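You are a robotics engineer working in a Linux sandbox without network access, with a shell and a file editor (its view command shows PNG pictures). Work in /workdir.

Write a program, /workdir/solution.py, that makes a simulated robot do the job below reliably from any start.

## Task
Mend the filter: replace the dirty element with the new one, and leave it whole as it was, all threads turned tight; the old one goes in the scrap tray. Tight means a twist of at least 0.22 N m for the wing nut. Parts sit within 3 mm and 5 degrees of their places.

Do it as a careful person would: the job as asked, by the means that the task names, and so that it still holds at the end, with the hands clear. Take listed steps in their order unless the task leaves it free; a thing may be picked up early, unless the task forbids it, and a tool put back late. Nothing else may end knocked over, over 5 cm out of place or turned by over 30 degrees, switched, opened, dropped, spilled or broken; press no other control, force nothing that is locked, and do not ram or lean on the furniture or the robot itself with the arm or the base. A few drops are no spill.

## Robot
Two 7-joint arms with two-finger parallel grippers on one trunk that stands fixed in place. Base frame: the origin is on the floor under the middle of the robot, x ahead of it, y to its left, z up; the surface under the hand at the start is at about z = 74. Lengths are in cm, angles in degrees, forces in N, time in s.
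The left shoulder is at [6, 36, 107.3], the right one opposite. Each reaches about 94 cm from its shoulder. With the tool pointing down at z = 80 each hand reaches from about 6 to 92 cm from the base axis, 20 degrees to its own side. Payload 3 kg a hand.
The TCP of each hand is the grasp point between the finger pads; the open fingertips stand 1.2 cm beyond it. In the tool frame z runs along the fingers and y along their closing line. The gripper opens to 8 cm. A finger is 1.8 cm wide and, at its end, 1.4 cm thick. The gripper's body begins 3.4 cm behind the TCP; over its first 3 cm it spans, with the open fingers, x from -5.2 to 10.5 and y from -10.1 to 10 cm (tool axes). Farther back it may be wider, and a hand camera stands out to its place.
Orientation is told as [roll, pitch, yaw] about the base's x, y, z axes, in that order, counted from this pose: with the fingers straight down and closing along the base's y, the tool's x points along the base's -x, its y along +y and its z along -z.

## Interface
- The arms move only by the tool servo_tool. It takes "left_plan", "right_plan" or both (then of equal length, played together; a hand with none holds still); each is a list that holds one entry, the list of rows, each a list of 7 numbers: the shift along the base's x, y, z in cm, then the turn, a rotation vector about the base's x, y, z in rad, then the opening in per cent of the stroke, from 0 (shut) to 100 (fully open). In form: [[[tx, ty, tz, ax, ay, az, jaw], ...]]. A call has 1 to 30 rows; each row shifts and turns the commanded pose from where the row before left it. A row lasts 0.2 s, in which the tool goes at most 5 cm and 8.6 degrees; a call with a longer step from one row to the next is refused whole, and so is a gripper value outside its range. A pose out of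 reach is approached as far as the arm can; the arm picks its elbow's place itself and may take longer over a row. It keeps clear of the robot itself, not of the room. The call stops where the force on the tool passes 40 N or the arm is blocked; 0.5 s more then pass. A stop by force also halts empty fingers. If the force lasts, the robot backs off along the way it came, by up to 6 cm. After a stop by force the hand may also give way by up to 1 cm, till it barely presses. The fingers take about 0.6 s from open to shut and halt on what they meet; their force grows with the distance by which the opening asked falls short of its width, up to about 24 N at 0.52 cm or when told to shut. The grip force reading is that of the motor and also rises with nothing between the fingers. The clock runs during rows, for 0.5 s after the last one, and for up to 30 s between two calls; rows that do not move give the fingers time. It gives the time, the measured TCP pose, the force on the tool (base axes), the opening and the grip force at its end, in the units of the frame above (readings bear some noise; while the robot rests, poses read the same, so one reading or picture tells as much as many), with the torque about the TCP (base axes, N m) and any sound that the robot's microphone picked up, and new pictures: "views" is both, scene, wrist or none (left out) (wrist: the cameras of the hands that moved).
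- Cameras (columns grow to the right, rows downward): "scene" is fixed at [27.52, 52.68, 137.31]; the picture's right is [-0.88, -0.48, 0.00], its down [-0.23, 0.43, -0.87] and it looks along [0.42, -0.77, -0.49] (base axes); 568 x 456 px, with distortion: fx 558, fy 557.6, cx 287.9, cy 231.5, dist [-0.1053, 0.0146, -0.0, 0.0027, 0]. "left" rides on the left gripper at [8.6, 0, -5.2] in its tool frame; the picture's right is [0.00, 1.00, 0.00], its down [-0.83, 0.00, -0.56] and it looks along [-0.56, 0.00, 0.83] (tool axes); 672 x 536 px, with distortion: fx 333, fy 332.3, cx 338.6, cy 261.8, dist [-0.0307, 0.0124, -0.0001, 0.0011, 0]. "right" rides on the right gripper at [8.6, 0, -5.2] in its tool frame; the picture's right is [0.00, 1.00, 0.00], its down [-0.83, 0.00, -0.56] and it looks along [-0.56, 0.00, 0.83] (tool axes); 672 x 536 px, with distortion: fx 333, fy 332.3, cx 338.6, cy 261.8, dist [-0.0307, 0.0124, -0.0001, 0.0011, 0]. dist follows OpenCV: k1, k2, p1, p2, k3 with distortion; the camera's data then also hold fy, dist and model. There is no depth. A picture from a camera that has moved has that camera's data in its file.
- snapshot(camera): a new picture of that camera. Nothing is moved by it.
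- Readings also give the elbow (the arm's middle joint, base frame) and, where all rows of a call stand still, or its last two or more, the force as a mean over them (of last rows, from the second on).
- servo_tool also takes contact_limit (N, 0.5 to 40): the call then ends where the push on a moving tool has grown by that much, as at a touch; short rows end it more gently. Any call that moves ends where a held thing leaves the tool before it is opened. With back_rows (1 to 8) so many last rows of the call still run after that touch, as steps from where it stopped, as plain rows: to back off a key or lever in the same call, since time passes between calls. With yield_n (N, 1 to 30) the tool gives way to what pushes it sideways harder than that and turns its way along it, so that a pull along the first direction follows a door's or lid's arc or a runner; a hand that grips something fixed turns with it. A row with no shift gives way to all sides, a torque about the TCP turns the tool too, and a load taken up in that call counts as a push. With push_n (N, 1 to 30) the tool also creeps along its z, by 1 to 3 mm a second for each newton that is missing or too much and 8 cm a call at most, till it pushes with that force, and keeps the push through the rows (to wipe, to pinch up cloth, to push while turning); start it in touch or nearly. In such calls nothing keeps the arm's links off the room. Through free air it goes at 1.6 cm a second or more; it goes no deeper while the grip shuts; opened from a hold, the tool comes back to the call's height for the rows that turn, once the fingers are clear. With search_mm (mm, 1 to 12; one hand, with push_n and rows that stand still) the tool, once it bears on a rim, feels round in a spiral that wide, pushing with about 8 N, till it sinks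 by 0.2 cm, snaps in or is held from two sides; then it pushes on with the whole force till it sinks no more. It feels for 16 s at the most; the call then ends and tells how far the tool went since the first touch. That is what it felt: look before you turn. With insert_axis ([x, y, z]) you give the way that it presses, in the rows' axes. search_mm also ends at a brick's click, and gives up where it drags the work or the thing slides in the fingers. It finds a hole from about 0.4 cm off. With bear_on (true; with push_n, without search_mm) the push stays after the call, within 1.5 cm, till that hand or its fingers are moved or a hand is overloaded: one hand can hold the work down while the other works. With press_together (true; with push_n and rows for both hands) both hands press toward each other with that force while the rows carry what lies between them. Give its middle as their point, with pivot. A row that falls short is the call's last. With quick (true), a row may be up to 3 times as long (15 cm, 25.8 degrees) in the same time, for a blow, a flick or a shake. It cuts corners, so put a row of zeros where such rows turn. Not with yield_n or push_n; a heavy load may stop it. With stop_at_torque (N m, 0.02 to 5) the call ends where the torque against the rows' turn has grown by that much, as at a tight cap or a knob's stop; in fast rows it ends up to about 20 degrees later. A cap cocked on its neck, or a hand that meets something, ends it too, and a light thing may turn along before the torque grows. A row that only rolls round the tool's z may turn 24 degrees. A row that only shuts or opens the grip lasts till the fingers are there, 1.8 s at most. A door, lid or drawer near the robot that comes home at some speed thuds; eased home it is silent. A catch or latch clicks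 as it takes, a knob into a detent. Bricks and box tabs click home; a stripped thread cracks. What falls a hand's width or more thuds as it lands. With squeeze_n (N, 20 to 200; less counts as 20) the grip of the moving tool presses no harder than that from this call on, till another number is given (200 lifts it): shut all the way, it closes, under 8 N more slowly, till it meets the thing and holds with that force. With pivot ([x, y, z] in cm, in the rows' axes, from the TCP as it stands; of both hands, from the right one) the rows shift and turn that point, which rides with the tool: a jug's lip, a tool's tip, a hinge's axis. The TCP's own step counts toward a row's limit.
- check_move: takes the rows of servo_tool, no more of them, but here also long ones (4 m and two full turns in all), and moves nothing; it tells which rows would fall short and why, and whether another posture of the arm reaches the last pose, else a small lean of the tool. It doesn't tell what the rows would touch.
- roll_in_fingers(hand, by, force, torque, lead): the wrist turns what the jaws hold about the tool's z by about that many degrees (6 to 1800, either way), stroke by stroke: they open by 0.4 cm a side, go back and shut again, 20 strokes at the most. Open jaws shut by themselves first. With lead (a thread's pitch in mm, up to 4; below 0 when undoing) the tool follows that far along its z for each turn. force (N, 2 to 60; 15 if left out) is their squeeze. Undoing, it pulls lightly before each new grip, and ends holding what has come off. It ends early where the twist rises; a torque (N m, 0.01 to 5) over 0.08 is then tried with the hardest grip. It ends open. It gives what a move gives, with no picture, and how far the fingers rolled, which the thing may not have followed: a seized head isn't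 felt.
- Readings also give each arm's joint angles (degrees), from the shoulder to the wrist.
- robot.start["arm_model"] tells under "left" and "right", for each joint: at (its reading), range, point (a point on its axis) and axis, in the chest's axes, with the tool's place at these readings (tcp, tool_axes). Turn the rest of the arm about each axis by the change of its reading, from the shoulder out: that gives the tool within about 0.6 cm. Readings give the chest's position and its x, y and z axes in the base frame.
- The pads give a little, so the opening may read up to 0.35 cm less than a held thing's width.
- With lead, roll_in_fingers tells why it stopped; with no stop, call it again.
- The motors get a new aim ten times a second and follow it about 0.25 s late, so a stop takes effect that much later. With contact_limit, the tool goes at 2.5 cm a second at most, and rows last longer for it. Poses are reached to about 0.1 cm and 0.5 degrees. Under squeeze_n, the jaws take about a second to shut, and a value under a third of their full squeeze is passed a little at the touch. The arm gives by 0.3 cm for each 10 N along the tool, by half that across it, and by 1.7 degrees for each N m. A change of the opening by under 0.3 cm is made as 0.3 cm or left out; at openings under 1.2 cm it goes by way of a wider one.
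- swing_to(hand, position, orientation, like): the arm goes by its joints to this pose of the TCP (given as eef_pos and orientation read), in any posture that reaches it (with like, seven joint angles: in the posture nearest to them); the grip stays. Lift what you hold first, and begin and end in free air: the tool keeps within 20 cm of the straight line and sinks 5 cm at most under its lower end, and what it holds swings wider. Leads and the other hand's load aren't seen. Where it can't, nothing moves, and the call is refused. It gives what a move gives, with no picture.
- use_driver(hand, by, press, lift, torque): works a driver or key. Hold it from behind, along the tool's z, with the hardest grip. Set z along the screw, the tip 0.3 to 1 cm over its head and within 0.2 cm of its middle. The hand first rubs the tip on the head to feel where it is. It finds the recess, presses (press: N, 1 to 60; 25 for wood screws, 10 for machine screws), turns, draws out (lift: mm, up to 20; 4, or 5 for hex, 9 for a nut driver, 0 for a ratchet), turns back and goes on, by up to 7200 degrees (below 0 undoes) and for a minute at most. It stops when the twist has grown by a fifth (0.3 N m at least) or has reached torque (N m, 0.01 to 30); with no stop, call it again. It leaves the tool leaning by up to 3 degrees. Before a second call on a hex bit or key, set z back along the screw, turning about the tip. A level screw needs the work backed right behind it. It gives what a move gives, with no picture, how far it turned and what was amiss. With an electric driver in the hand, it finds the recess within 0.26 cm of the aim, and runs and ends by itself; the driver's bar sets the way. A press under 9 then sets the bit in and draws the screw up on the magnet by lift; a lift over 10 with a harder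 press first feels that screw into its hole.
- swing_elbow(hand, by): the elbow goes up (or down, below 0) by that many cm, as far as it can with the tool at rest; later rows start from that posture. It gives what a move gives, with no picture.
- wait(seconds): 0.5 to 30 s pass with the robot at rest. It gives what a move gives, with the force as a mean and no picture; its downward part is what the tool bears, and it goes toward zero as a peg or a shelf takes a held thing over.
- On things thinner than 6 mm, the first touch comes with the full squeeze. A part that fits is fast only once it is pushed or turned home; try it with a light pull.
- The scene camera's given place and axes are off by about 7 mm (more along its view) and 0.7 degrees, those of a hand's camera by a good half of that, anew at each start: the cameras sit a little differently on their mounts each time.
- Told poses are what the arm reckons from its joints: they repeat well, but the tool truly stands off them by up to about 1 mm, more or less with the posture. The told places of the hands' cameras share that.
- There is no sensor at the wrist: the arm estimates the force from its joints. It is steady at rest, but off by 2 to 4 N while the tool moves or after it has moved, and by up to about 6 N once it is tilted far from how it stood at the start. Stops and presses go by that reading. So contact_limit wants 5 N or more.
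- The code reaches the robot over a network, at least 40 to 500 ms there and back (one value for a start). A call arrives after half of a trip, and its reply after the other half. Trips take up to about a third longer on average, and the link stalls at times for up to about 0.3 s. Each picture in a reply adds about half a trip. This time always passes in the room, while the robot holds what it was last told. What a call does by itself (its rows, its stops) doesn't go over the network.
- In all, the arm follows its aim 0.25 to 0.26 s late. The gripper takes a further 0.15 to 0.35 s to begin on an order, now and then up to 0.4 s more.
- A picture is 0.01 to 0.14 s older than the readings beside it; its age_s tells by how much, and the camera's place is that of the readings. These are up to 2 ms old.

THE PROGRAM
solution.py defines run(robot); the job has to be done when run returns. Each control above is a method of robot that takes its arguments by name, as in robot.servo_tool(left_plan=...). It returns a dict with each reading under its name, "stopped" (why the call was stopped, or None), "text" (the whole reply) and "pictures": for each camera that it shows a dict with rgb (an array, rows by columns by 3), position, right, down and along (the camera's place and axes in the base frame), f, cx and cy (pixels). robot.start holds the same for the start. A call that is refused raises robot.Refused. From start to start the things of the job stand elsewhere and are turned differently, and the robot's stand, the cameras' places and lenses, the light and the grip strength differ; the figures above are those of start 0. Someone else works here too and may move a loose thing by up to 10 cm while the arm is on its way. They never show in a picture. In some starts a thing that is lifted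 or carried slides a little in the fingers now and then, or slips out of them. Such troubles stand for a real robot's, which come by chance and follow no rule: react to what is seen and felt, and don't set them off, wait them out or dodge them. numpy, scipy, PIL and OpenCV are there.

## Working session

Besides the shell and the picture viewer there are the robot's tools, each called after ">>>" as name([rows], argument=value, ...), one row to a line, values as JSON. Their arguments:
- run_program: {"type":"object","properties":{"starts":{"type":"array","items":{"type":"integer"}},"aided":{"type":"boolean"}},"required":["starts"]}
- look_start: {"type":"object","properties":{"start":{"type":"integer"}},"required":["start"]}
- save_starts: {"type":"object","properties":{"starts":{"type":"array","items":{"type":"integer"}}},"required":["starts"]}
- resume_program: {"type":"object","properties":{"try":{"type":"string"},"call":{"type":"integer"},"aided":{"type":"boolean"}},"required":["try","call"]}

Start 0 reads:
t: 0.0
left_eef_pos: [64.93, 18.41, 113.6]
left_orientation: [0.0, 0.0, 0.1]
left_ft_force: [0.1, 0.0, -0.2]
left_wrist_torque: [0.0, 0.01, 0.0]
left_finger_gap: 8.01
left_grip_force: 0.2
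left_joint angles: [12.5, 9.8, 4.5, 96.3, -0.8, 73.9, 17.2]
left_elbow: [18.99, 32.49, 137.01]
right_eef_pos: [57.97, -38.79, 111.33]
right_orientation: [0.0, 0.0, 0.0]
right_ft_force: [0.0, 0.0, 0.0]
right_wrist_torque: [0.0, -0.01, 0.0]
right_finger_gap: 8.01
right_grip_force: 0.0
right_joint angles: [-4.0, -6.4, 0.9, 119.6, 0.1, 66.8, -3.1]
right_elbow: [10.7, -36.19, 139.59]
chest position: [0.01, -0.01, 107.3]
chest axes: [[1.0, 0.0004, 0.0], [-0.0004, 1.0, 0.0], [0.0, 0.0, 1.0]]
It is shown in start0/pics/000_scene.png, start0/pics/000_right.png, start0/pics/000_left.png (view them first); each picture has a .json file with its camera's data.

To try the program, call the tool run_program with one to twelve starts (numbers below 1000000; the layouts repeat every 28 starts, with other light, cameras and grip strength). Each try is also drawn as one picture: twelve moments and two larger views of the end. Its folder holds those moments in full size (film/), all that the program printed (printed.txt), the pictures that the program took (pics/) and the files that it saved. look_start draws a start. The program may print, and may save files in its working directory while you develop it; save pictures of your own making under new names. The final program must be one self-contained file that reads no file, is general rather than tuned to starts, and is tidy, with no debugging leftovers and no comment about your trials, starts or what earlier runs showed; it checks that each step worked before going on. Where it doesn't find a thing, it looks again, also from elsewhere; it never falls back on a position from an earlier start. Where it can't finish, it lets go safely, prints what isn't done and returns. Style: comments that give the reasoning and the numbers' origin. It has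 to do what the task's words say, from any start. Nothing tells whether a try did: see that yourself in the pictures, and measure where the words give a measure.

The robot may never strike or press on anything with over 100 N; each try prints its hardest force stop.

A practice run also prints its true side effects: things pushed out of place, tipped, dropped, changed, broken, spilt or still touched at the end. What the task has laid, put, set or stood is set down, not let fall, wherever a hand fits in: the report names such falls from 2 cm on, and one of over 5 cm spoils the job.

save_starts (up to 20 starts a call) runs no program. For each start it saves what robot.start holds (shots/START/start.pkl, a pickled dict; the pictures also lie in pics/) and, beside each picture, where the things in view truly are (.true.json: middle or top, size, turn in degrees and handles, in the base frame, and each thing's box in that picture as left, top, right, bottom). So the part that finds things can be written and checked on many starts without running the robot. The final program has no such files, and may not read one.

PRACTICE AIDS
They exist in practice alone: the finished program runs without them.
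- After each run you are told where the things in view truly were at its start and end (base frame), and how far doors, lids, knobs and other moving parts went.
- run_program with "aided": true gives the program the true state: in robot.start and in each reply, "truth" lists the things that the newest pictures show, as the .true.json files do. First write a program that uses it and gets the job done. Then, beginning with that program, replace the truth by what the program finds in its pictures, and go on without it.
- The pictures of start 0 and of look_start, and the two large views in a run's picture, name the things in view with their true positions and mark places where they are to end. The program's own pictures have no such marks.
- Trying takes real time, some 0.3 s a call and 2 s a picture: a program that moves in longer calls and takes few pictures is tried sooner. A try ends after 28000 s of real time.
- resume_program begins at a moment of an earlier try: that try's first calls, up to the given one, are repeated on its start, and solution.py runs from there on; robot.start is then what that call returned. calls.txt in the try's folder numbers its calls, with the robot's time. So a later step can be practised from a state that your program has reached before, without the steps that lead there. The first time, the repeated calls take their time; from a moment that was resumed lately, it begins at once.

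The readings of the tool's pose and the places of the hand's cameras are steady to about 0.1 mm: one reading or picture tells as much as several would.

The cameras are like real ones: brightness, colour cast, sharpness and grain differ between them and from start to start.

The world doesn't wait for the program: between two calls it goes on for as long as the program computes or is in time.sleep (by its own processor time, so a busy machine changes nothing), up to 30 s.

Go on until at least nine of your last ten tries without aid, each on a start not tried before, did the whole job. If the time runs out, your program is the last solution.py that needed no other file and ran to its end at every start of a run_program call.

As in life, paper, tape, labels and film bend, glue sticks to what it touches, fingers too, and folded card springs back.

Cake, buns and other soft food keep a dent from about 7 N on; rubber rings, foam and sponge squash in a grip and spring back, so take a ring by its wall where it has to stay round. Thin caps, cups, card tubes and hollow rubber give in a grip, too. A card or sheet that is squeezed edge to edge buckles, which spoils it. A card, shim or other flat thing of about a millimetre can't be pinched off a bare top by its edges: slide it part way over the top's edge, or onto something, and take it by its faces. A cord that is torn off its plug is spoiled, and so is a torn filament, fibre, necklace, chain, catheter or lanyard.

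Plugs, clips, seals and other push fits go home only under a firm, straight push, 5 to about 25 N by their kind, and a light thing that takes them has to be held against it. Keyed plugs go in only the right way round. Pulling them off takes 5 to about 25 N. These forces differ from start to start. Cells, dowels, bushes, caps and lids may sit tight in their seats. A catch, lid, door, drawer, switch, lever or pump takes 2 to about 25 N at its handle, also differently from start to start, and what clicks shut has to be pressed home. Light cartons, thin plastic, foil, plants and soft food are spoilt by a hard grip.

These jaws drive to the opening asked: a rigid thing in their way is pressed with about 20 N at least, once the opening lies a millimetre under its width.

```bash
cd /workdir && ls -laR . | head -50 && cat start0/pics/*.json
```

```text
.:
total 16
drwxr-xr-x  4 agent agent 4096 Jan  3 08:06 .
drwxr-xr-x 22 root  root  4096 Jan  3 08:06 ..
drwxr-xr-x  2 agent agent 4096 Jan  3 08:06 pics
drwxr-xr-x  3 agent agent 4096 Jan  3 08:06 start0

./pics:
total 8
drwxr-xr-x 2 agent agent 4096 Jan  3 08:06 .
drwxr-xr-x 4 agent agent 4096 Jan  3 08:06 ..

./start0:
total 12
drwxr-xr-x 3 agent agent 4096 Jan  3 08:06 .
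drwxr-xr-x 4 agent agent 4096 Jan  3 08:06 ..
drwxr-xr-x 2 agent agent 4096 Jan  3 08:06 pics

./start0/pics:
total 1324
drwxr-xr-x 2 agent agent   4096 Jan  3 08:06 .
drwxr-xr-x 3 agent agent   4096 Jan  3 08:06 ..
-rw-r--r-- 1 agent agent    271 Jan  1  1970 000_left.json
-rw-r--r-- 1 agent agent 516927 Jan  1  1970 000_left.png
-rw-r--r-- 1 agent agent    271 Jan  1  1970 000_right.json
-rw-r--r-- 1 agent agent 442921 Jan  1  1970 000_right.png
-rw-r--r-- 1 agent agent    271 Jan  1  1970 000_scene.json
-rw-r--r-- 1 agent agent 364692 Jan  1  1970 000_scene.png
{"position": [56.22, 18.37, 119.0], "right": [-0.0019, 1.0, -0.0004], "down": [0.8266, 0.0019, 0.5628], "along": [0.5628, 0.0007, -0.8266], "f": 333.0, "cx": 338.6, "cy": 261.8, "fy": 332.3, "dist": [-0.0307, 0.0124, -0.0001, 0.0011, 0], "model": "radial", "age_s": 0.03}{"position": [49.43, -38.65, 116.61], "right": [-0.0006, 1.0, -0.0004], "down": [0.8271, 0.0006, 0.5621], "along": [0.562, -0.0, -0.8271], "f": 333.0, "cx": 338.6, "cy": 261.8, "fy": 332.3, "dist": [-0.0307, 0.0124, -0.0001, 0.0011, 0], "model": "radial", "age_s": 0.028}{"position": [27.52, 52.68, 137.31], "right": [-0.8786, -0.4776, 0.0], "down": [-0.232, 0.4267, -0.8741], "along": [0.4175, -0.768, -0.4857], "f": 558.0, "cx": 287.9, "cy": 231.5, "fy": 557.6, "dist": [-0.1053, 0.0146, -0.0, 0.0027, 0], "model": "radial", "age_s": 0.032}
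```

View /workdir/start0/pics/000_scene.png

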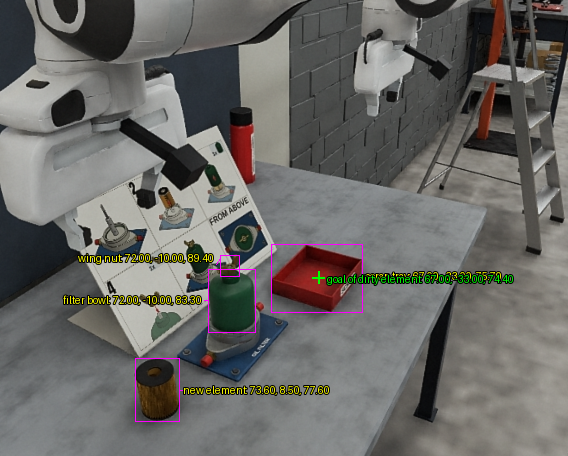

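View /workdir/start0/pics/000_right.png

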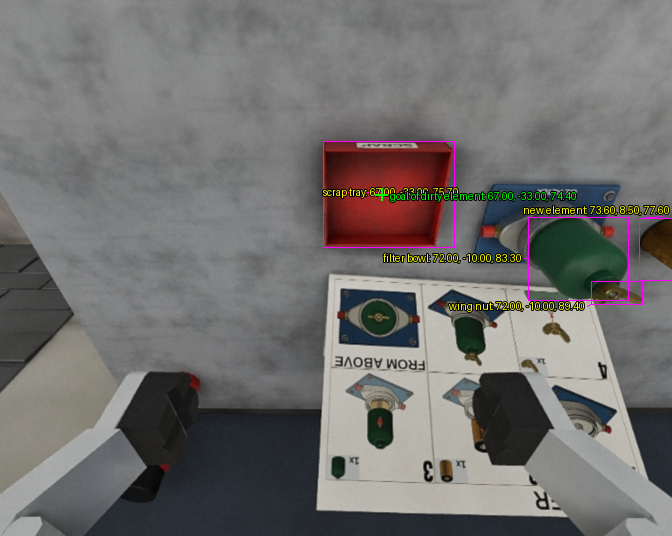

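View /workdir/start0/pics/000_left.png

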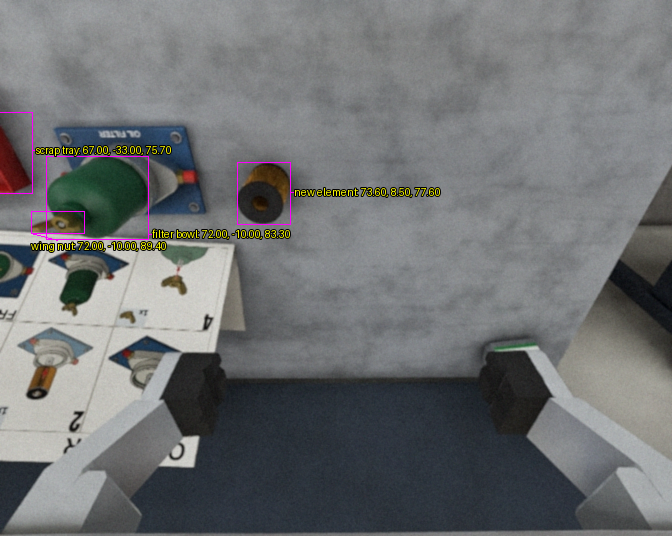

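>>> save_starts(starts=[0,1,2,3,4,5,6,7,8,9,10,11,12,13,14,15,16,17,18,19])

```text
shots/0: start.pkl, pics/000_scene.true.json, pics/000_right.true.json, pics/000_left.true.json
shots/1: start.pkl, pics/000_scene.true.json, pics/000_right.true.json, pics/000_left.true.json
shots/2: start.pkl, pics/000_scene.true.json, pics/000_right.true.json, pics/000_left.true.json
shots/3: start.pkl, pics/000_scene.true.json, pics/000_right.true.json, pics/000_left.true.json
shots/4: start.pkl, pics/000_scene.true.json, pics/000_right.true.json, pics/000_left.true.json
shots/5: start.pkl, pics/000_scene.true.json, pics/000_right.true.json, pics/000_left.true.json
shots/6: start.pkl, pics/000_scene.true.json, pics/000_right.true.json, pics/000_left.true.json
shots/7: start.pkl, pics/000_scene.true.json, pics/000_right.true.json, pics/000_left.true.json
shots/8: start.pkl, pics/000_scene.true.json, pics/000_right.true.json, pics/000_left.true.json
shots/9: start.pkl, pics/000_scene.true.json, pics/000_right.true.json, pics/000_left.true.json
shots/10: start.pkl, pics/000_scene.true.json, pics/000_right.true.json, pics/000_left.true.json
shots/11: start.pkl, pics/000_scene.true.json, pics/000_right.true.json, pics/000_left.true.json
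shots/12: start.pkl, pics/000_scene.true.json, pics/000_right.true.json, pics/000_left.true.json
shots/13: start.pkl, pics/000_scene.true.json, pics/000_right.true.json, pics/000_left.true.json
shots/14: start.pkl, pics/000_scene.true.json, pics/000_right.true.json, pics/000_left.true.json
shots/15: start.pkl, pics/000_scene.true.json, pics/000_right.true.json, pics/000_left.true.json
shots/16: start.pkl, pics/000_scene.true.json, pics/000_right.true.json, pics/000_left.true.json
shots/17: start.pkl, pics/000_scene.true.json, pics/000_right.true.json, pics/000_left.true.json
shots/18: start.pkl, pics/000_scene.true.json, pics/000_right.true.json, pics/000_left.true.json
shots/19: start.pkl, pics/000_scene.true.json, pics/000_right.true.json, pics/000_left.true.json
```

```bash
cd /workdir; ls -R shots | head -40; cat shots/0/pics/*.true.json; nproc; free -g; python3 -c "import cv2,scipy,numpy,sys;print(cv2.__version__,scipy.__version__,numpy.__version__,sys.version)"; pip list 2>/dev/null
```

```text
shots:
0
1
10
11
12
13
14
15
16
17
18
19
2
3
4
5
6
7
8
9

shots/0:
pics
start.pkl

shots/0/pics:
000_left.json
000_left.png
000_left.true.json
000_right.json
000_right.png
000_right.true.json
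000_scene.json
000_scene.png
000_scene.true.json

shots/1:
pics
start.pkl
{"time_s": 0.0, "things": [{"name": "new element", "centre": [73.6, 8.5, 77.6], "size": [5.7, 5.7, 7.2], "yaw": 89.0, "tilt": 0, "foot_top_z": [74.0, 81.2], "box": [237, 162, 290, 224]}, {"name": "filter bowl", "centre": [72.0, -10.0, 83.3], "size": [7.6, 7.6, 9.8], "yaw": -90.0, "tilt": 0, "foot_top_z": [78.4, 88.2], "box": [46, 156, 148, 239]}, {"name": "wing nut", "centre": [72.0, -10.0, 89.4], "size": [4.8, 1.9, 2.4], "yaw": -90.0, "tilt": 0, "foot_top_z": [88.2, 90.6], "box": [31, 211, 84, 233]}, {"name": "scrap tray", "top": [67.0, -33.0, 74.4], "size": [14.0, 12.0], "yaw": -90.0}, {"name": "scrap tray", "centre": [67.0, -33.0, 75.7], "size": [15.0, 13.0, 3.5], "yaw": -90.0, "tilt": 0, "foot_top_z": [74.0, 77.5], "box": [-7, 112, 32, 193]}]}{"time_s": 0.0, "things": [{"name": "new element", "centre": [73.6, 8.5, 77.6], "size": [5.7, 5.7, 7.2], "yaw": 89.0, "tilt": 0, "foot_top_z": [74.0, 81.2], "box": [639, 218, 687, 280]}, {"name": "filter bowl", "centre": [72.0, -10.0, 83.3], "size": [7.6, 7.6, 9.8], "yaw": -90.0, "tilt": 0, "foot_top_z": [78.4, 88.2], "box": [528, 217, 628, 300]}, {"name": "wing nut", "centre": [72.0, -10.0, 89.4], "size": [4.8, 1.9, 2.4], "yaw": -90.0, "tilt": 0, "foot_top_z": [88.2, 90.6], "box": [591, 281, 642, 304]}, {"name": "scrap tray", "top": [67.0, -33.0, 74.4], "size": [14.0, 12.0], "yaw": -90.0}, {"name": "scrap tray", "centre": [67.0, -33.0, 75.7], "size": [15.0, 13.0, 3.5], "yaw": -90.0, "tilt": 0, "foot_top_z": [74.0, 77.5], "box": [323, 141, 454, 247]}]}{"time_s": 0.0, "things": [{"name": "new element", "centre": [73.6, 8.5, 77.6], "size": [5.7, 5.7, 7.2], "yaw": 89.0, "tilt": 0, "foot_top_z": [74.0, 81.2], "box": [135, 358, 179, 421]}, {"name": "filter bowl",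 "centre": [72.0, -10.0, 83.3], "size": [7.6, 7.6, 9.8], "yaw": -90.0, "tilt": 0, "foot_top_z": [78.4, 88.2], "box": [208, 269, 255, 332]}, {"name": "wing nut", "centre": [72.0, -10.0, 89.4], "size": [4.8, 1.9, 2.4], "yaw": -90.0, "tilt": 0, "foot_top_z": [88.2, 90.6], "box": [220, 255, 239, 276]}, {"name": "scrap tray", "top": [67.0, -33.0, 74.4], "size": [14.0, 12.0], "yaw": -90.0}, {"name": "scrap tray", "centre": [67.0, -33.0, 75.7], "size": [15.0, 13.0, 3.5], "yaw": -90.0, "tilt": 0, "foot_top_z": [74.0, 77.5], "box": [271, 244, 362, 312]}]}2
               total        used        free      shared  buff/cache   available
Mem:               3           0           3           0           0           3
Swap:              0           0           0
4.12.0 1.16.1 2.3.5 3.13.15 (main, Aug  5 2026, 12:25:43) [GCC 15.3.0]
```

>>> save_starts(starts=[20,21,22,23,24,25,26,27,28,29,30,31,32,33,34,35,36,37,38,39])

```text
shots/20: start.pkl, pics/000_scene.true.json, pics/000_right.true.json, pics/000_left.true.json
shots/21: start.pkl, pics/000_scene.true.json, pics/000_right.true.json, pics/000_left.true.json
shots/22: start.pkl, pics/000_scene.true.json, pics/000_right.true.json, pics/000_left.true.json
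shots/23: start.pkl, pics/000_scene.true.json, pics/000_right.true.json, pics/000_left.true.json
shots/24: start.pkl, pics/000_scene.true.json, pics/000_right.true.json, pics/000_left.true.json
shots/25: start.pkl, pics/000_scene.true.json, pics/000_right.true.json, pics/000_left.true.json
shots/26: start.pkl, pics/000_scene.true.json, pics/000_right.true.json, pics/000_left.true.json
shots/27: start.pkl, pics/000_scene.true.json, pics/000_right.true.json, pics/000_left.true.json
shots/28: start.pkl, pics/000_scene.true.json, pics/000_right.true.json, pics/000_left.true.json
shots/29: start.pkl, pics/000_scene.true.json, pics/000_right.true.json, pics/000_left.true.json
shots/30: start.pkl, pics/000_scene.true.json, pics/000_right.true.json, pics/000_left.true.json
shots/31: start.pkl, pics/000_scene.true.json, pics/000_right.true.json, pics/000_left.true.json
shots/32: start.pkl, pics/000_scene.true.json, pics/000_right.true.json, pics/000_left.true.json
shots/33: start.pkl, pics/000_scene.true.json, pics/000_right.true.json, pics/000_left.true.json
shots/34: start.pkl, pics/000_scene.true.json, pics/000_right.true.json, pics/000_left.true.json
shots/35: start.pkl, pics/000_scene.true.json, pics/000_right.true.json, pics/000_left.true.json
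shots/36: start.pkl, pics/000_scene.true.json, pics/000_right.true.json, pics/000_left.true.json
shots/37: start.pkl, pics/000_scene.true.json, pics/000_right.true.json, pics/000_left.true.json
shots/38: start.pkl, pics/000_scene.true.json, pics/000_right.true.json, pics/000_left.true.json
shots/39: start.pkl, pics/000_scene.true.json, pics/000_right.true.json, pics/000_left.true.json
```

```bash
cd /workdir && cat > dump.py <<'E'
import pickle,json,glob,numpy as np
s=pickle.load(open('shots/0/start.pkl','rb'))
for k,v in s.items():
    if k=='pictures':
        for c,p in v.items(): print(c,{a:(b.shape if hasattr(b,'shape') else b) for a,b in p.items()})
    else: print(k,repr(v))
for i in range(40):
    s=pickle.load(open(f'shots/{i}/start.pkl','rb'))
    th={}
    for f in glob.glob(f'shots/{i}/pics/*.true.json'):
        for t in json.load(open(f))['things']:
            if 'centre' in t: th[t['name']]=t
    print(i,'L',s['left_eef_pos'],s['left_orientation'],'R',s['right_eef_pos'],s['right_orientation'], s['chest position'], s['pictures']['scene']['position'])
    for n,t in sorted(th.items()): print('    ',n,t['centre'],t['size'],t['yaw'],t['foot_top_z'])
E
python3 dump.py
```

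```text
stopped None
text 't: 0.0\nleft_eef_pos: [64.93, 18.41, 113.6]\nleft_orientation: [0.0, 0.0, 0.1]\nleft_ft_force: [0.1, 0.0, -0.2]\nleft_wrist_torque: [0.0, 0.01, 0.0]\nleft_finger_gap: 8.01\nleft_grip_force: 0.2\nleft_joint angles: [12.5, 9.8, 4.5, 96.3, -0.8, 73.9, 17.2]\nleft_elbow: [18.99, 32.49, 137.01]\nright_eef_pos: [57.97, -38.79, 111.33]\nright_orientation: [0.0, 0.0, 0.0]\nright_ft_force: [0.0, 0.0, 0.0]\nright_wrist_torque: [0.0, -0.01, 0.0]\nright_finger_gap: 8.01\nright_grip_force: 0.0\nright_joint angles: [-4.0, -6.4, 0.9, 119.6, 0.1, 66.8, -3.1]\nright_elbow: [10.7, -36.19, 139.59]\nchest position: [0.01, -0.01, 107.3]\nchest axes: [[1.0, 0.0004, 0.0], [-0.0004, 1.0, 0.0], [0.0, 0.0, 1.0]]'
t 0.0
left_eef_pos [64.93, 18.41, 113.6]
left_orientation [0.0, 0.0, 0.1]
left_ft_force [0.1, 0.0, -0.2]
left_wrist_torque [0.0, 0.01, 0.0]
left_finger_gap 8.01
left_grip_force 0.2
left_joint angles [12.5, 9.8, 4.5, 96.3, -0.8, 73.9, 17.2]
left_elbow [18.99, 32.49, 137.01]
right_eef_pos [57.97, -38.79, 111.33]
right_orientation [0.0, 0.0, 0.0]
right_ft_force [0.0, 0.0, 0.0]
right_wrist_torque [0.0, -0.01, 0.0]
right_finger_gap 8.01
right_grip_force 0.0
right_joint angles [-4.0, -6.4, 0.9, 119.6, 0.1, 66.8, -3.1]
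right_elbow [10.7, -36.19, 139.59]
chest position [0.01, -0.01, 107.3]
chest axes [[1.0, 0.0004, 0.0], [-0.0004, 1.0, 0.0], [0.0, 0.0, 1.0]]
scene {'position': (3,), 'right': (3,), 'down': (3,), 'along': (3,), 'f': 558.0, 'cx': 287.9, 'cy': 231.5, 'fy': 557.6, 'dist': (5,), 'model': 'radial', 'age_s': 0.032, 'rgb': (456, 568, 3)}
right {'position': (3,), 'right': (3,), 'down': (3,), 'along': (3,), 'f': 333.0, 'cx': 338.6, 'cy': 261.8, 'fy': 332.3, 'dist': (5,), 'model': 'radial', 'age_s': 0.028, 'rgb': (536, 672, 3)}
left {'position': (3,), 'right': (3,), 'down': (3,), 'along': (3,), 'f': 333.0, 'cx': 338.6, 'cy': 261.8, 'fy': 332.3, 'dist': (5,), 'model': 'radial', 'age_s': 0.03, 'rgb': (536, 672, 3)}
arm_model {'left': {'at': [12.54, 9.81, 4.46, 96.31, -0.78, 73.9, 17.23], 'range': [[-164.0, 164.0], [-99.0, 99.0], [-164.0, 164.0], [6.0, 174.0], [-164.0, 164.0], [-33.0, 179.0], [-209.0, 119.0]], 'point': [[6.0, 36.0, 0.0], [6.0, 36.0, 0.0], [11.26, 34.83, 31.14], [19.03, 32.44, 29.74], [56.5, 20.99, 27.02], [56.5, 20.99, 27.02], [64.91, 18.39, 16.32]], 'axis': [[0.0, 0.0, -1.0], [0.2172, 0.9761, 0.0], [-0.1664, 0.037, -0.9854], [0.2914, 0.9565, -0.0133], [-0.9181, 0.2835, 0.2771], [0.295, 0.9555, -0.0001], [-0.0002, 0.0002, 1.0]], 'slides': [False, False, False, False, False, False, False], 'tcp': [64.91, 18.39, 6.32], 'tool_axes': [[-1.0, -0.0012, -0.0002], [-0.0012, 1.0, -0.0002], [0.0002, -0.0002, -1.0]]}, 'right': {'at': [-4.05, -6.36, 0.94, 119.61, 0.08, 66.77, -3.12], 'range': [[-164.0, 164.0], [-99.0, 99.0], [-164.0, 164.0], [6.0, 174.0], [-164.0, 164.0], [-33.0, 179.0], [-209.0, 119.0]], 'point': [[6.0, -36.0, 0.0], [6.0, -36.0, 0.0], [2.51, -35.75, 31.41], [10.7, -36.2, 32.32], [49.18, -38.3, 24.74], [49.18, -38.3, 24.74], [57.96, -38.79, 14.03]], 'axis': [[0.0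, 0.0, 1.0], [0.0706, 0.9975, 0.0], [-0.1104, 0.0078, 0.9939], [0.0542, 0.9985, -0.0018], [0.9173, -0.0505, -0.3949], [0.0548, 0.9985, -0.0005], [-0.0006, -0.0005, -1.0]], 'slides': [False, False, False, False, False, False, False], 'tcp': [57.95, -38.79, 4.03], 'tool_axes': [[-1.0, 0.0003, 0.0006], [0.0003, 1.0, -0.0005], [-0.0006, -0.0005, -1.0]]}}
0 L [64.93, 18.41, 113.6] [0.0, 0.0, 0.1] R [57.97, -38.79, 111.33] [0.0, 0.0, 0.0] [0.01, -0.01, 107.3] [ 27.52  52.68 137.31]
     filter bowl [72.0, -10.0, 83.3] [7.6, 7.6, 9.8] -90.0 [78.4, 88.2]
     new element [73.6, 8.5, 77.6] [5.7, 5.7, 7.2] 89.0 [74.0, 81.2]
     scrap tray [67.0, -33.0, 75.7] [15.0, 13.0, 3.5] -90.0 [74.0, 77.5]
     wing nut [72.0, -10.0, 89.4] [4.8, 1.9, 2.4] -90.0 [88.2, 90.6]
1 L [59.81, 33.77, 108.75] [0.0, 0.1, 0.0] R [60.27, -12.57, 115.26] [0.0, 0.0, 0.0] [-0.0, 0.01, 107.28] [ 12.99  60.62 140.08]
     filter bowl [72.0, 10.0, 83.3] [7.6, 7.6, 9.8] -90.0 [78.4, 88.2]
     leaflet [90.3, 18.7, 87.3] [42.0, 19.3, 26.5] -85.0 [74.0, 100.5]
     new element [60.7, 30.3, 77.6] [5.7, 5.7, 7.2] 59.0 [74.0, 81.2]
     scrap tray [67.0, -13.0, 75.7] [15.0, 13.0, 3.5] -90.0 [74.0, 77.5]
     wing nut [72.0, 10.0, 89.4] [4.8, 1.9, 2.4] -90.0 [88.2, 90.6]
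2 L [51.01, 18.9, 118.7] [0.0, 0.0, 0.1] R [46.45, -29.16, 111.21] [0.0, 0.0, 0.0] [-0.01, -0.0, 107.29] [ 24.26  42.43 156.56]
     filter bowl [57.0, -5.0, 83.3] [7.6, 7.6, 9.8] -90.0 [78.4, 88.2]
     new element [52.7, 13.4, 77.6] [5.7, 5.7, 7.2] -57.0 [74.0, 81.2]
     scrap tray [52.0, -28.0, 75.7] [15.0, 13.0, 3.5] -90.0 [74.0, 77.5]
     wing nut [57.0, -5.0, 89.4] [4.8, 1.9, 2.4] -90.0 [88.2, 90.6]
3 L [62.26, 14.4, 114.16] [0.0, 0.0, 0.0] R [61.66, -30.63, 108.11] [0.0, 0.0, 0.0] [0.0, 0.01, 107.31] [ 49.75  54.11 152.44]
     filter bowl [67.0, -5.0, 83.3] [7.6, 7.6, 9.8] -90.0 [78.4, 88.2]
     new element [72.3, 16.1, 77.6] [5.7, 5.7, 7.2] -96.0 [74.0, 81.2]
     scrap tray [62.0, -28.0, 75.7] [15.0, 13.0, 3.5] -90.0 [74.0, 77.5]
     wing nut [67.0, -5.0, 89.4] [4.8, 1.9, 2.4] -90.0 [88.2, 90.6]
4 L [61.14, 16.17, 108.14] [0.0, 0.0, 0.0] R [44.82, -34.07, 108.36] [0.0, 0.0, 0.0] [0.01, 0.01, 107.31] [-38.33 129.27 211.34]
     filter bowl [67.0, -10.0, 83.3] [7.6, 7.6, 9.8] -90.0 [78.4, 88.2]
     new element [70.8, 9.1, 77.6] [5.7, 5.7, 7.2] -48.0 [74.0, 81.2]
     scrap tray [62.0, -33.0, 75.7] [15.0, 13.0, 3.5] -90.0 [74.0, 77.5]
     wing nut [67.0, -10.0, 89.4] [4.8, 1.9, 2.4] -90.0 [88.2, 90.6]
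5 L [45.73, 29.44, 116.51] [0.0, -0.1, 0.0] R [52.75, -20.11, 110.06] [0.1, 0.1, 0.0] [0.0, -0.02, 107.31] [ 14.8   66.73 142.86]
     filter bowl [57.0, 10.0, 83.3] [7.6, 7.6, 9.8] -90.0 [78.4, 88.2]
     new element [41.0, 16.1, 77.6] [5.7, 5.7, 7.2] -155.0 [74.0, 81.2]
     scrap tray [52.0, -13.0, 75.7] [15.0, 13.0, 3.5] -90.0 [74.0, 77.5]
     wing nut [57.0, 10.0, 89.4] [4.8, 1.9, 2.4] -90.0 [88.2, 90.6]
6 L [58.55, 15.86, 118.97] [0.0, 0.0, 0.0] R [59.14, -35.21, 110.13] [0.0, 0.0, 0.0] [0.01, 0.02, 107.29] [ 26.12 -62.03 151.59]
     filter bowl [57.0, -5.0, 83.3] [7.6, 7.6, 9.8] -90.0 [78.4, 88.2]
     leaflet [78.3, 3.3, 87.3] [42.0, 19.3, 26.5] -75.0 [74.0, 100.5]
     new element [55.9, 10.8, 77.6] [5.7, 5.7, 7.2] -108.0 [74.0, 81.2]
     scrap tray [52.0, -28.0, 75.7] [15.0, 13.0, 3.5] -90.0 [74.0, 77.5]
     wing nut [57.0, -5.0, 89.4] [4.8, 1.9, 2.4] -90.0 [88.2, 90.6]
7 L [56.36, 28.63, 109.03] [0.0, 0.0, 0.0] R [49.38, -19.24, 116.39] [0.0, 0.0, 0.0] [0.01, 0.0, 107.29] [ 19.2  -75.78 114.47]
     filter bowl [62.0, 5.0, 83.3] [7.6, 7.6, 9.8] -90.0 [78.4, 88.2]
     new element [47.3, 29.4, 77.6] [5.7, 5.7, 7.2] -178.0 [74.0, 81.2]
     scrap tray [57.0, -18.0, 75.7] [15.0, 13.0, 3.5] -90.0 [74.0, 77.5]
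     wing nut [62.0, 5.0, 89.4] [4.8, 1.9, 2.4] -90.0 [88.2, 90.6]
8 L [54.95, 26.88, 116.64] [0.1, 0.0, 0.0] R [55.29, -10.93, 111.08] [0.0, 0.0, 0.0] [-0.01, -0.0, 107.3] [ 34.03   0.79 170.37]
     filter bowl [72.0, 10.0, 83.3] [7.6, 7.6, 9.8] -90.0 [78.4, 88.2]
     new element [68.6, 28.4, 77.6] [5.7, 5.7, 7.2] 78.0 [74.0, 81.2]
     scrap tray [67.0, -13.0, 75.7] [15.0, 13.0, 3.5] -90.0 [74.0, 77.5]
     wing nut [72.0, 10.0, 89.4] [4.8, 1.9, 2.4] -90.0 [88.2, 90.6]
9 L [56.47, 31.06, 108.74] [-0.1, 0.0, -0.1] R [51.82, -19.06, 115.15] [-0.1, 0.1, 0.1] [0.0, -0.02, 107.31] [ 16.77 -56.02 146.36]
     filter bowl [52.0, 5.0, 83.3] [7.6, 7.6, 9.8] -90.0 [78.4, 88.2]
     new element [59.6, 21.7, 77.6] [5.7, 5.7, 7.2] 69.0 [74.0, 81.2]
     scrap tray [47.0, -18.0, 75.7] [15.0, 13.0, 3.5] -90.0 [74.0, 77.5]
     wing nut [52.0, 5.0, 89.4] [4.8, 1.9, 2.4] -90.0 [88.2, 90.6]
10 L [52.78, 26.97, 114.62] [0.0, 0.1, 0.0] R [56.2, -18.53, 112.0] [-0.1, -0.1, 0.0] [0.0, -0.0, 107.31] [ 34.3   65.63 141.86]
     filter bowl [57.0, 5.0, 83.3] [7.6, 7.6, 9.8] -90.0 [78.4, 88.2]
     leaflet [78.6, -3.7, 87.3] [42.0, 19.3, 26.5] -97.0 [74.0, 100.5]
     new element [67.6, 23.4, 77.6] [5.7, 5.7, 7.2] 99.0 [74.0, 81.2]
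     scrap tray [52.0, -18.0, 75.7] [15.0, 13.0, 3.5] -90.0 [74.0, 77.5]
     wing nut [57.0, 5.0, 89.4] [4.8, 1.9, 2.4] -90.0 [88.2, 90.6]
11 L [60.96, 23.05, 113.53] [0.0, 0.1, 0.0] R [63.98, -27.35, 109.79] [0.0, 0.0, 0.0] [0.01, 0.0, 107.31] [ 18.99  61.05 137.2 ]
     filter bowl [57.0, 0.0, 83.3] [7.6, 7.6, 9.8] -90.0 [78.4, 88.2]
     leaflet [76.3, -1.0, 87.3] [42.0, 19.3, 26.5] -87.0 [74.0, 100.5]
     new element [53.9, 17.4, 77.6] [5.7, 5.7, 7.2] -107.0 [74.0, 81.2]
     scrap tray [52.0, -23.0, 75.7] [15.0, 13.0, 3.5] -90.0 [74.0, 77.5]
     wing nut [57.0, 0.0, 89.4] [4.8, 1.9, 2.4] -90.0 [88.2, 90.6]
12 L [62.99, 21.27, 110.74] [0.0, 0.0, 0.0] R [49.02, -28.65, 115.78] [0.0, 0.2, 0.0] [0.01, -0.0, 107.29] [ 22.45  56.72 145.23]
     filter bowl [57.0, -5.0, 83.3] [7.6, 7.6, 9.8] -90.0 [78.4, 88.2]
     new element [45.2, 17.9, 77.6] [5.7, 5.7, 7.2] 47.0 [74.0, 81.2]
     scrap tray [52.0, -28.0, 75.7] [15.0, 13.0, 3.5] -90.0 [74.0, 77.5]
     wing nut [57.0, -5.0, 89.4] [4.8, 1.9, 2.4] -90.0 [88.2, 90.6]
13 L [50.14, 13.07, 108.84] [-0.1, 0.0, -0.1] R [52.39, -20.47, 112.27] [0.0, 0.0, 0.0] [0.0, 0.01, 107.29] [ 20.57 -96.95 158.69]
     filter bowl [67.0, 0.0, 83.3] [7.6, 7.6, 9.8] -90.0 [78.4, 88.2]
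     new element [54.7, 2.2, 77.6] [5.7, 5.7, 7.2] 140.0 [74.0, 81.2]
     scrap tray [62.0, -23.0, 75.7] [15.0, 13.0, 3.5] -90.0 [74.0, 77.5]
     wing nut [67.0, 0.0, 89.4] [4.8, 1.9, 2.4] -90.0 [88.2, 90.6]
14 L [56.42, 31.93, 113.62] [0.0, 0.0, 0.0] R [56.98, -18.86, 117.17] [0.0, 0.0, 0.0] [-0.0, -0.02, 107.28] [  43.03 -122.06  187.5 ]
     filter bowl [72.0, 5.0, 83.3] [7.6, 7.6, 9.8] -90.0 [78.4, 88.2]
     new element [64.9, 22.0, 77.6] [5.7, 5.7, 7.2] -15.0 [74.0, 81.2]
     scrap tray [67.0, -18.0, 75.7] [15.0, 13.0, 3.5] -90.0 [74.0, 77.5]
     wing nut [72.0, 5.0, 89.4] [4.8, 1.9, 2.4] -90.0 [88.2, 90.6]
15 L [49.02, 15.5, 117.22] [0.0, 0.0, 0.1] R [63.04, -29.17, 115.03] [0.0, 0.0, 0.1] [0.0, 0.01, 107.29] [ 46.65  67.21 152.56]
     filter bowl [62.0, 0.0, 83.3] [7.6, 7.6, 9.8] -90.0 [78.4, 88.2]
     new element [54.2, 18.3, 77.6] [5.7, 5.7, 7.2] 111.0 [74.0, 81.2]
     scrap tray [57.0, -23.0, 75.7] [15.0, 13.0, 3.5] -90.0 [74.0, 77.5]
     wing nut [62.0, 0.0, 89.4] [4.8, 1.9, 2.4] -90.0 [88.2, 90.6]
16 L [48.81, 23.21, 115.95] [0.0, 0.1, 0.0] R [58.26, -15.77, 109.94] [0.0, 0.0, 0.0] [-0.01, 0.01, 107.3] [ -7.43  76.77 162.93]
     filter bowl [62.0, 5.0, 83.3] [7.6, 7.6, 9.8] -90.0 [78.4, 88.2]
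     leaflet [83.3, 8.5, 87.3] [42.0, 19.3, 26.5] -71.0 [74.0, 100.5]
     new element [50.9, 28.0, 77.6] [5.7, 5.7, 7.2] 75.0 [74.0, 81.2]
     scrap tray [57.0, -18.0, 75.7] [15.0, 13.0, 3.5] -90.0 [74.0, 77.5]
     wing nut [62.0, 5.0, 89.4] [4.8, 1.9, 2.4] -90.0 [88.2, 90.6]
17 L [52.67, 20.12, 108.96] [0.0, 0.0, 0.0] R [64.47, -25.04, 116.9] [0.0, 0.0, 0.0] [-0.0, -0.0, 107.3] [ 25.39 -58.42 151.53]
     filter bowl [62.0, 0.0, 83.3] [7.6, 7.6, 9.8] -90.0 [78.4, 88.2]
     new element [58.6, 25.5, 77.6] [5.7, 5.7, 7.2] -168.0 [74.0, 81.2]
     scrap tray [57.0, -23.0, 75.7] [15.0, 13.0, 3.5] -90.0 [74.0, 77.5]
     wing nut [62.0, 0.0, 89.4] [4.8, 1.9, 2.4] -90.0 [88.2, 90.6]
18 L [51.97, 31.23, 113.91] [0.0, 0.0, 0.0] R [50.72, -17.84, 111.08] [0.0, 0.0, 0.1] [-0.01, -0.01, 107.3] [  3.96  94.91 164.  ]
     filter bowl [57.0, 5.0, 83.3] [7.6, 7.6, 9.8] -90.0 [78.4, 88.2]
     new element [41.1, 15.5, 77.6] [5.7, 5.7, 7.2] 84.0 [74.0, 81.2]
     scrap tray [52.0, -18.0, 75.7] [15.0, 13.0, 3.5] -90.0 [74.0, 77.5]
     wing nut [57.0, 5.0, 89.4] [4.8, 1.9, 2.4] -90.0 [88.2, 90.6]
19 L [64.75, 25.33, 114.91] [0.0, 0.0, 0.0] R [59.13, -27.99, 117.91] [0.0, 0.0, 0.0] [0.0, 0.01, 107.3] [ 41.1   70.68 143.21]
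     filter bowl [62.0, 0.0, 83.3] [7.6, 7.6, 9.8] -90.0 [78.4, 88.2]
     leaflet [89.6, 12.5, 87.3] [42.0, 19.3, 26.5] -94.0 [74.0, 100.5]
     new element [69.5, 19.3, 77.6] [5.7, 5.7, 7.2] -131.0 [74.0, 81.2]
     scrap tray [57.0, -23.0, 75.7] [15.0, 13.0, 3.5] -90.0 [74.0, 77.5]
     wing nut [62.0, 0.0, 89.4] [4.8, 1.9, 2.4] -90.0 [88.2, 90.6]
20 L [58.76, 17.88, 113.07] [0.0, 0.1, 0.2] R [62.72, -29.61, 111.69] [0.0, 0.0, 0.1] [0.0, -0.0, 107.31] [  1.93 -90.52 163.44]
     filter bowl [57.0, -5.0, 83.3] [7.6, 7.6, 9.8] -90.0 [78.4, 88.2]
     new element [65.6, 12.0, 77.6] [5.7, 5.7, 7.2] -152.0 [74.0, 81.2]
     scrap tray [52.0, -28.0, 75.7] [15.0, 13.0, 3.5] -90.0 [74.0, 77.5]
     wing nut [57.0, -5.0, 89.4] [4.8, 1.9, 2.4] -90.0 [88.2, 90.6]
21 L [56.71, 32.51, 110.42] [0.0, 0.0, 0.0] R [52.42, -13.84, 108.46] [0.0, 0.0, 0.0] [-0.01, 0.0, 107.3] [ 39.71 112.56 153.47]
     filter bowl [67.0, 10.0, 83.3] [7.6, 7.6, 9.8] -90.0 [78.4, 88.2]
     new element [66.1, 34.0, 77.6] [5.7, 5.7, 7.2] -101.0 [74.0, 81.2]
     scrap tray [62.0, -13.0, 75.7] [15.0, 13.0, 3.5] -90.0 [74.0, 77.5]
     wing nut [67.0, 10.0, 89.4] [4.8, 1.9, 2.4] -90.0 [88.2, 90.6]
22 L [44.12, 26.74, 117.36] [0.0, 0.0, 0.0] R [54.46, -21.64, 116.71] [0.0, 0.0, 0.0] [0.0, -0.02, 107.33] [ 55.06 -47.24 163.13]
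     filter bowl [67.0, 5.0, 83.3] [7.6, 7.6, 9.8] -90.0 [78.4, 88.2]
     new element [55.8, 32.7, 77.6] [5.7, 5.7, 7.2] -172.0 [74.0, 81.2]
     scrap tray [62.0, -18.0, 75.7] [15.0, 13.0, 3.5] -90.0 [74.0, 77.5]
     wing nut [67.0, 5.0, 89.4] [4.8, 1.9, 2.4] -90.0 [88.2, 90.6]
23 L [46.2, 27.47, 114.27] [0.0, 0.1, 0.0] R [56.88, -17.94, 117.11] [-0.1, 0.0, 0.1] [0.01, 0.01, 107.29] [  6.3  -67.99 170.22]
     filter bowl [62.0, 10.0, 83.3] [7.6, 7.6, 9.8] -90.0 [78.4, 88.2]
     new element [58.7, 26.4, 77.6] [5.7, 5.7, 7.2] -63.0 [74.0, 81.2]
     scrap tray [57.0, -13.0, 75.7] [15.0, 13.0, 3.5] -90.0 [74.0, 77.5]
     wing nut [62.0, 10.0, 89.4] [4.8, 1.9, 2.4] -90.0 [88.2, 90.6]
24 L [47.95, 24.37, 117.13] [0.0, 0.0, 0.0] R [52.7, -25.44, 115.35] [0.0, 0.0, 0.0] [0.0, -0.01, 107.29] [ 31.93  -6.26 176.53]
     filter bowl [62.0, 0.0, 83.3] [7.6, 7.6, 9.8] -90.0 [78.4, 88.2]
     new element [60.4, 26.3, 77.6] [5.7, 5.7, 7.2] -104.0 [74.0, 81.2]
     scrap tray [57.0, -23.0, 75.7] [15.0, 13.0, 3.5] -90.0 [74.0, 77.5]
     wing nut [62.0, 0.0, 89.4] [4.8, 1.9, 2.4] -90.0 [88.2, 90.6]
25 L [58.19, 25.5, 110.81] [0.0, -0.1, 0.1] R [51.95, -18.67, 110.74] [0.0, 0.0, 0.0] [0.0, -0.0, 107.31] [ 21.48  58.01 146.64]
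     filter bowl [62.0, 10.0, 83.3] [7.6, 7.6, 9.8] -90.0 [78.4, 88.2]
     leaflet [90.0, 17.8, 87.3] [42.0, 19.3, 26.5] -78.0 [74.0, 100.5]
     new element [71.3, 6.6, 77.6] [5.7, 5.7, 7.2] -180.0 [74.0, 81.2]
     scrap tray [57.0, -13.0, 75.7] [15.0, 13.0, 3.5] -90.0 [74.0, 77.5]
     wing nut [62.0, 10.0, 89.4] [4.8, 1.9, 2.4] -90.0 [88.2, 90.6]
26 L [51.46, 30.77, 113.8] [-0.1, 0.0, 0.1] R [53.08, -17.57, 112.87] [-0.1, 0.0, 0.1] [-0.01, 0.01, 107.29] [ 10.54  57.63 144.45]
     filter bowl [67.0, 5.0, 83.3] [7.6, 7.6, 9.8] -90.0 [78.4, 88.2]
     new element [54.6, 21.3, 77.6] [5.7, 5.7, 7.2] -122.0 [74.0, 81.2]
     scrap tray [62.0, -18.0, 75.7] [15.0, 13.0, 3.5] -90.0 [74.0, 77.5]
     wing nut [67.0, 5.0, 89.4] [4.8, 1.9, 2.4] -90.0 [88.2, 90.6]
27 L [47.85, 25.2, 110.9] [0.0, 0.1, 0.0] R [63.77, -13.81, 116.39] [0.0, 0.0, 0.0] [0.01, 0.0, 107.29] [  0.81  58.5  150.49]
     filter bowl [57.0, 10.0, 83.3] [7.6, 7.6, 9.8] -90.0 [78.4, 88.2]
     leaflet [75.8, 4.0, 87.3] [42.0, 19.3, 26.5] -88.0 [74.0, 100.5]
     new element [36.5, 28.3, 77.6] [5.7, 5.7, 7.2] 51.0 [74.0, 81.2]
     scrap tray [52.0, -13.0, 75.7] [15.0, 13.0, 3.5] -90.0 [74.0, 77.5]
     wing nut [57.0, 10.0, 89.4] [4.8, 1.9, 2.4] -90.0 [88.2, 90.6]
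28 L [50.96, 13.55, 114.85] [0.0, -0.1, 0.1] R [46.86, -26.86, 112.18] [0.0, 0.0, -0.1] [0.0, 0.01, 107.31] [ -11.45 -115.39  189.08]
     filter bowl [72.0, -10.0, 83.3] [7.6, 7.6, 9.8] -90.0 [78.4, 88.2]
     new element [73.6, 8.5, 77.6] [5.7, 5.7, 7.2] 89.0 [74.0, 81.2]
     scrap tray [67.0, -33.0, 75.7] [15.0, 13.0, 3.5] -90.0 [74.0, 77.5]
     wing nut [72.0, -10.0, 89.4] [4.8, 1.9, 2.4] -90.0 [88.2, 90.6]
29 L [47.9, 26.07, 115.77] [0.0, 0.0, 0.0] R [63.08, -17.94, 109.11] [0.0, 0.0, 0.0] [-0.01, -0.01, 107.29] [ 24.12  65.3  144.19]
     filter bowl [72.0, 10.0, 83.3] [7.6, 7.6, 9.8] -90.0 [78.4, 88.2]
     new element [60.7, 30.3, 77.6] [5.7, 5.7, 7.2] 59.0 [74.0, 81.2]
     scrap tray [67.0, -13.0, 75.7] [15.0, 13.0, 3.5] -90.0 [74.0, 77.5]
     wing nut [72.0, 10.0, 89.4] [4.8, 1.9, 2.4] -90.0 [88.2, 90.6]
30 L [54.95, 11.18, 109.66] [0.0, 0.0, 0.1] R [53.78, -23.98, 114.93] [0.0, 0.0, 0.0] [0.01, 0.0, 107.28] [  9.57 -67.31 138.96]
     filter bowl [57.0, -5.0, 83.3] [7.6, 7.6, 9.8] -90.0 [78.4, 88.2]
     leaflet [75.9, 0.0, 87.3] [42.0, 19.3, 26.5] -94.0 [74.0, 100.5]
     new element [52.7, 13.4, 77.6] [5.7, 5.7, 7.2] -57.0 [74.0, 81.2]
     scrap tray [52.0, -28.0, 75.7] [15.0, 13.0, 3.5] -90.0 [74.0, 77.5]
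     wing nut [57.0, -5.0, 89.4] [4.8, 1.9, 2.4] -90.0 [88.2, 90.6]
31 L [55.21, 17.39, 109.55] [0.0, 0.0, 0.1] R [52.67, -23.15, 114.82] [0.0, 0.0, 0.0] [-0.0, 0.01, 107.3] [  1.96 -89.09 157.34]
     filter bowl [67.0, -5.0, 83.3] [7.6, 7.6, 9.8] -90.0 [78.4, 88.2]
     new element [72.3, 16.1, 77.6] [5.7, 5.7, 7.2] -96.0 [74.0, 81.2]
     scrap tray [62.0, -28.0, 75.7] [15.0, 13.0, 3.5] -90.0 [74.0, 77.5]
     wing nut [67.0, -5.0, 89.4] [4.8, 1.9, 2.4] -90.0 [88.2, 90.6]
32 L [64.67, 19.6, 109.15] [0.0, 0.0, 0.1] R [47.67, -24.93, 108.22] [0.0, -0.1, 0.0] [0.0, -0.01, 107.3] [ 42.83  67.97 117.77]
     filter bowl [67.0, -10.0, 83.3] [7.6, 7.6, 9.8] -90.0 [78.4, 88.2]
     new element [70.8, 9.1, 77.6] [5.7, 5.7, 7.2] -48.0 [74.0, 81.2]
     scrap tray [62.0, -33.0, 75.7] [15.0, 13.0, 3.5] -90.0 [74.0, 77.5]
     wing nut [67.0, -10.0, 89.4] [4.8, 1.9, 2.4] -90.0 [88.2, 90.6]
33 L [56.02, 32.7, 117.06] [0.0, 0.0, 0.0] R [49.14, -15.94, 112.03] [0.0, 0.1, 0.0] [-0.01, -0.0, 107.31] [ 29.65 -63.58 138.1 ]
     filter bowl [57.0, 10.0, 83.3] [7.6, 7.6, 9.8] -90.0 [78.4, 88.2]
     leaflet [77.5, 15.6, 87.3] [42.0, 19.3, 26.5] -81.0 [74.0, 100.5]
     new element [41.0, 16.1, 77.6] [5.7, 5.7, 7.2] -155.0 [74.0, 81.2]
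     scrap tray [52.0, -13.0, 75.7] [15.0, 13.0, 3.5] -90.0 [74.0, 77.5]
     wing nut [57.0, 10.0, 89.4] [4.8, 1.9, 2.4] -90.0 [88.2, 90.6]
34 L [59.13, 22.47, 110.55] [0.0, 0.0, 0.0] R [55.74, -33.26, 112.62] [0.0, -0.1, 0.0] [0.02, -0.0, 107.29] [ 25.6  -66.87 146.27]
     filter bowl [57.0, -5.0, 83.3] [7.6, 7.6, 9.8] -90.0 [78.4, 88.2]
     leaflet [78.3, 3.3, 87.3] [42.0, 19.3, 26.5] -75.0 [74.0, 100.5]
     new element [55.9, 10.8, 77.6] [5.7, 5.7, 7.2] -108.0 [74.0, 81.2]
     scrap tray [52.0, -28.0, 75.7] [15.0, 13.0, 3.5] -90.0 [74.0, 77.5]
     wing nut [57.0, -5.0, 89.4] [4.8, 1.9, 2.4] -90.0 [88.2, 90.6]
35 L [48.99, 25.69, 114.07] [0.0, 0.0, 0.1] R [59.84, -12.97, 116.99] [0.0, 0.0, 0.1] [0.01, 0.01, 107.3] [ 35.09 -58.74 155.55]
     filter bowl [62.0, 5.0, 83.3] [7.6, 7.6, 9.8] -90.0 [78.4, 88.2]
     leaflet [82.7, -7.4, 87.3] [42.0, 19.3, 26.5] -81.0 [74.0, 100.5]
     new element [47.3, 29.4, 77.6] [5.7, 5.7, 7.2] -178.0 [74.0, 81.2]
     scrap tray [57.0, -18.0, 75.7] [15.0, 13.0, 3.5] -90.0 [74.0, 77.5]
     wing nut [62.0, 5.0, 89.4] [4.8, 1.9, 2.4] -90.0 [88.2, 90.6]
36 L [48.54, 24.32, 116.29] [0.0, 0.0, 0.0] R [52.45, -13.24, 115.35] [0.0, -0.1, 0.0] [-0.01, 0.01, 107.29] [ 50.8  -41.86 159.32]
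     filter bowl [72.0, 10.0, 83.3] [7.6, 7.6, 9.8] -90.0 [78.4, 88.2]
     new element [68.6, 28.4, 77.6] [5.7, 5.7, 7.2] 78.0 [74.0, 81.2]
     scrap tray [67.0, -13.0, 75.7] [15.0, 13.0, 3.5] -90.0 [74.0, 77.5]
     wing nut [72.0, 10.0, 89.4] [4.8, 1.9, 2.4] -90.0 [88.2, 90.6]
37 L [54.82, 32.83, 115.45] [0.0, 0.0, 0.0] R [50.65, -20.15, 117.97] [0.0, 0.1, 0.0] [-0.01, 0.01, 107.3] [ 36.8  -65.85 141.51]
     filter bowl [52.0, 5.0, 83.3] [7.6, 7.6, 9.8] -90.0 [78.4, 88.2]
     new element [59.6, 21.7, 77.6] [5.7, 5.7, 7.2] 69.0 [74.0, 81.2]
     scrap tray [47.0, -18.0, 75.7] [15.0, 13.0, 3.5] -90.0 [74.0, 77.5]
     wing nut [52.0, 5.0, 89.4] [4.8, 1.9, 2.4] -90.0 [88.2, 90.6]
38 L [62.88, 25.61, 115.61] [0.0, 0.0, 0.0] R [50.19, -14.06, 118.37] [-0.1, -0.2, 0.1] [-0.01, 0.0, 107.31] [ 27.93  52.5  154.37]
     filter bowl [57.0, 5.0, 83.3] [7.6, 7.6, 9.8] -90.0 [78.4, 88.2]
     new element [67.6, 23.4, 77.6] [5.7, 5.7, 7.2] 99.0 [74.0, 81.2]
     scrap tray [52.0, -18.0, 75.7] [15.0, 13.0, 3.5] -90.0 [74.0, 77.5]
     wing nut [57.0, 5.0, 89.4] [4.8, 1.9, 2.4] -90.0 [88.2, 90.6]
39 L [56.55, 25.43, 113.22] [0.1, -0.1, 0.0] R [58.64, -23.17, 113.01] [0.0, 0.0, 0.1] [0.01, -0.01, 107.32] [ 15.26 -92.81 163.77]
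     filter bowl [57.0, 0.0, 83.3] [7.6, 7.6, 9.8] -90.0 [78.4, 88.2]
     leaflet [76.3, -1.0, 87.3] [42.0, 19.3, 26.5] -87.0 [74.0, 100.5]
     new element [53.9, 17.4, 77.6] [5.7, 5.7, 7.2] -107.0 [74.0, 81.2]
     scrap tray [52.0, -23.0, 75.7] [15.0, 13.0, 3.5] -90.0 [74.0, 77.5]
     wing nut [57.0, 0.0, 89.4] [4.8, 1.9, 2.4] -90.0 [88.2, 90.6]
```

```bash
cd /workdir && mkdir -p v && cat > mont.py <<'E'
import sys,cv2,numpy as np
def mont(files,out,cols,scale=1.0,labels=None):
    ims=[cv2.imread(f) if isinstance(f,str) else f for f in files]
    h=max(i.shape[0] for i in ims); w=max(i.shape[1] for i in ims)
    rows=(len(ims)+cols-1)//cols
    M=np.zeros((rows*h,cols*w,3),np.uint8)
    for k,i in enumerate(ims):
        r,c=divmod(k,cols); M[r*h:r*h+i.shape[0],c*w:c*w+i.shape[1]]=i
        lab=labels[k] if labels else (files[k][-28:] if isinstance(files[k],str) else str(k))
        cv2.putText(M,lab,(c*w+4,r*h+int(16/scale)),0,0.5/scale,(0,255,255),max(1,int(1/scale)))
    M=cv2.resize(M,None,fx=scale,fy=scale,interpolation=cv2.INTER_AREA if scale<1 else cv2.INTER_CUBIC)
    cv2.imwrite(out,M)
if __name__=='__main__':
    mont(sys.argv[4:],sys.argv[1],int(sys.argv[2]),float(sys.argv[3]))
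E
python3 mont.py v/a.png 4 0.75 $(for i in $(seq 0 11); do echo shots/$i/pics/000_scene.png; done)
python3 mont.py v/b.png 4 0.7 $(for i in $(seq 0 5); do echo shots/$i/pics/000_right.png shots/$i/pics/000_left.png; done)
python3 mont.py v/c.png 2 1.6 shots/11/pics/000_scene.png shots/6/pics/000_scene.png
```

```text
(no output)
```

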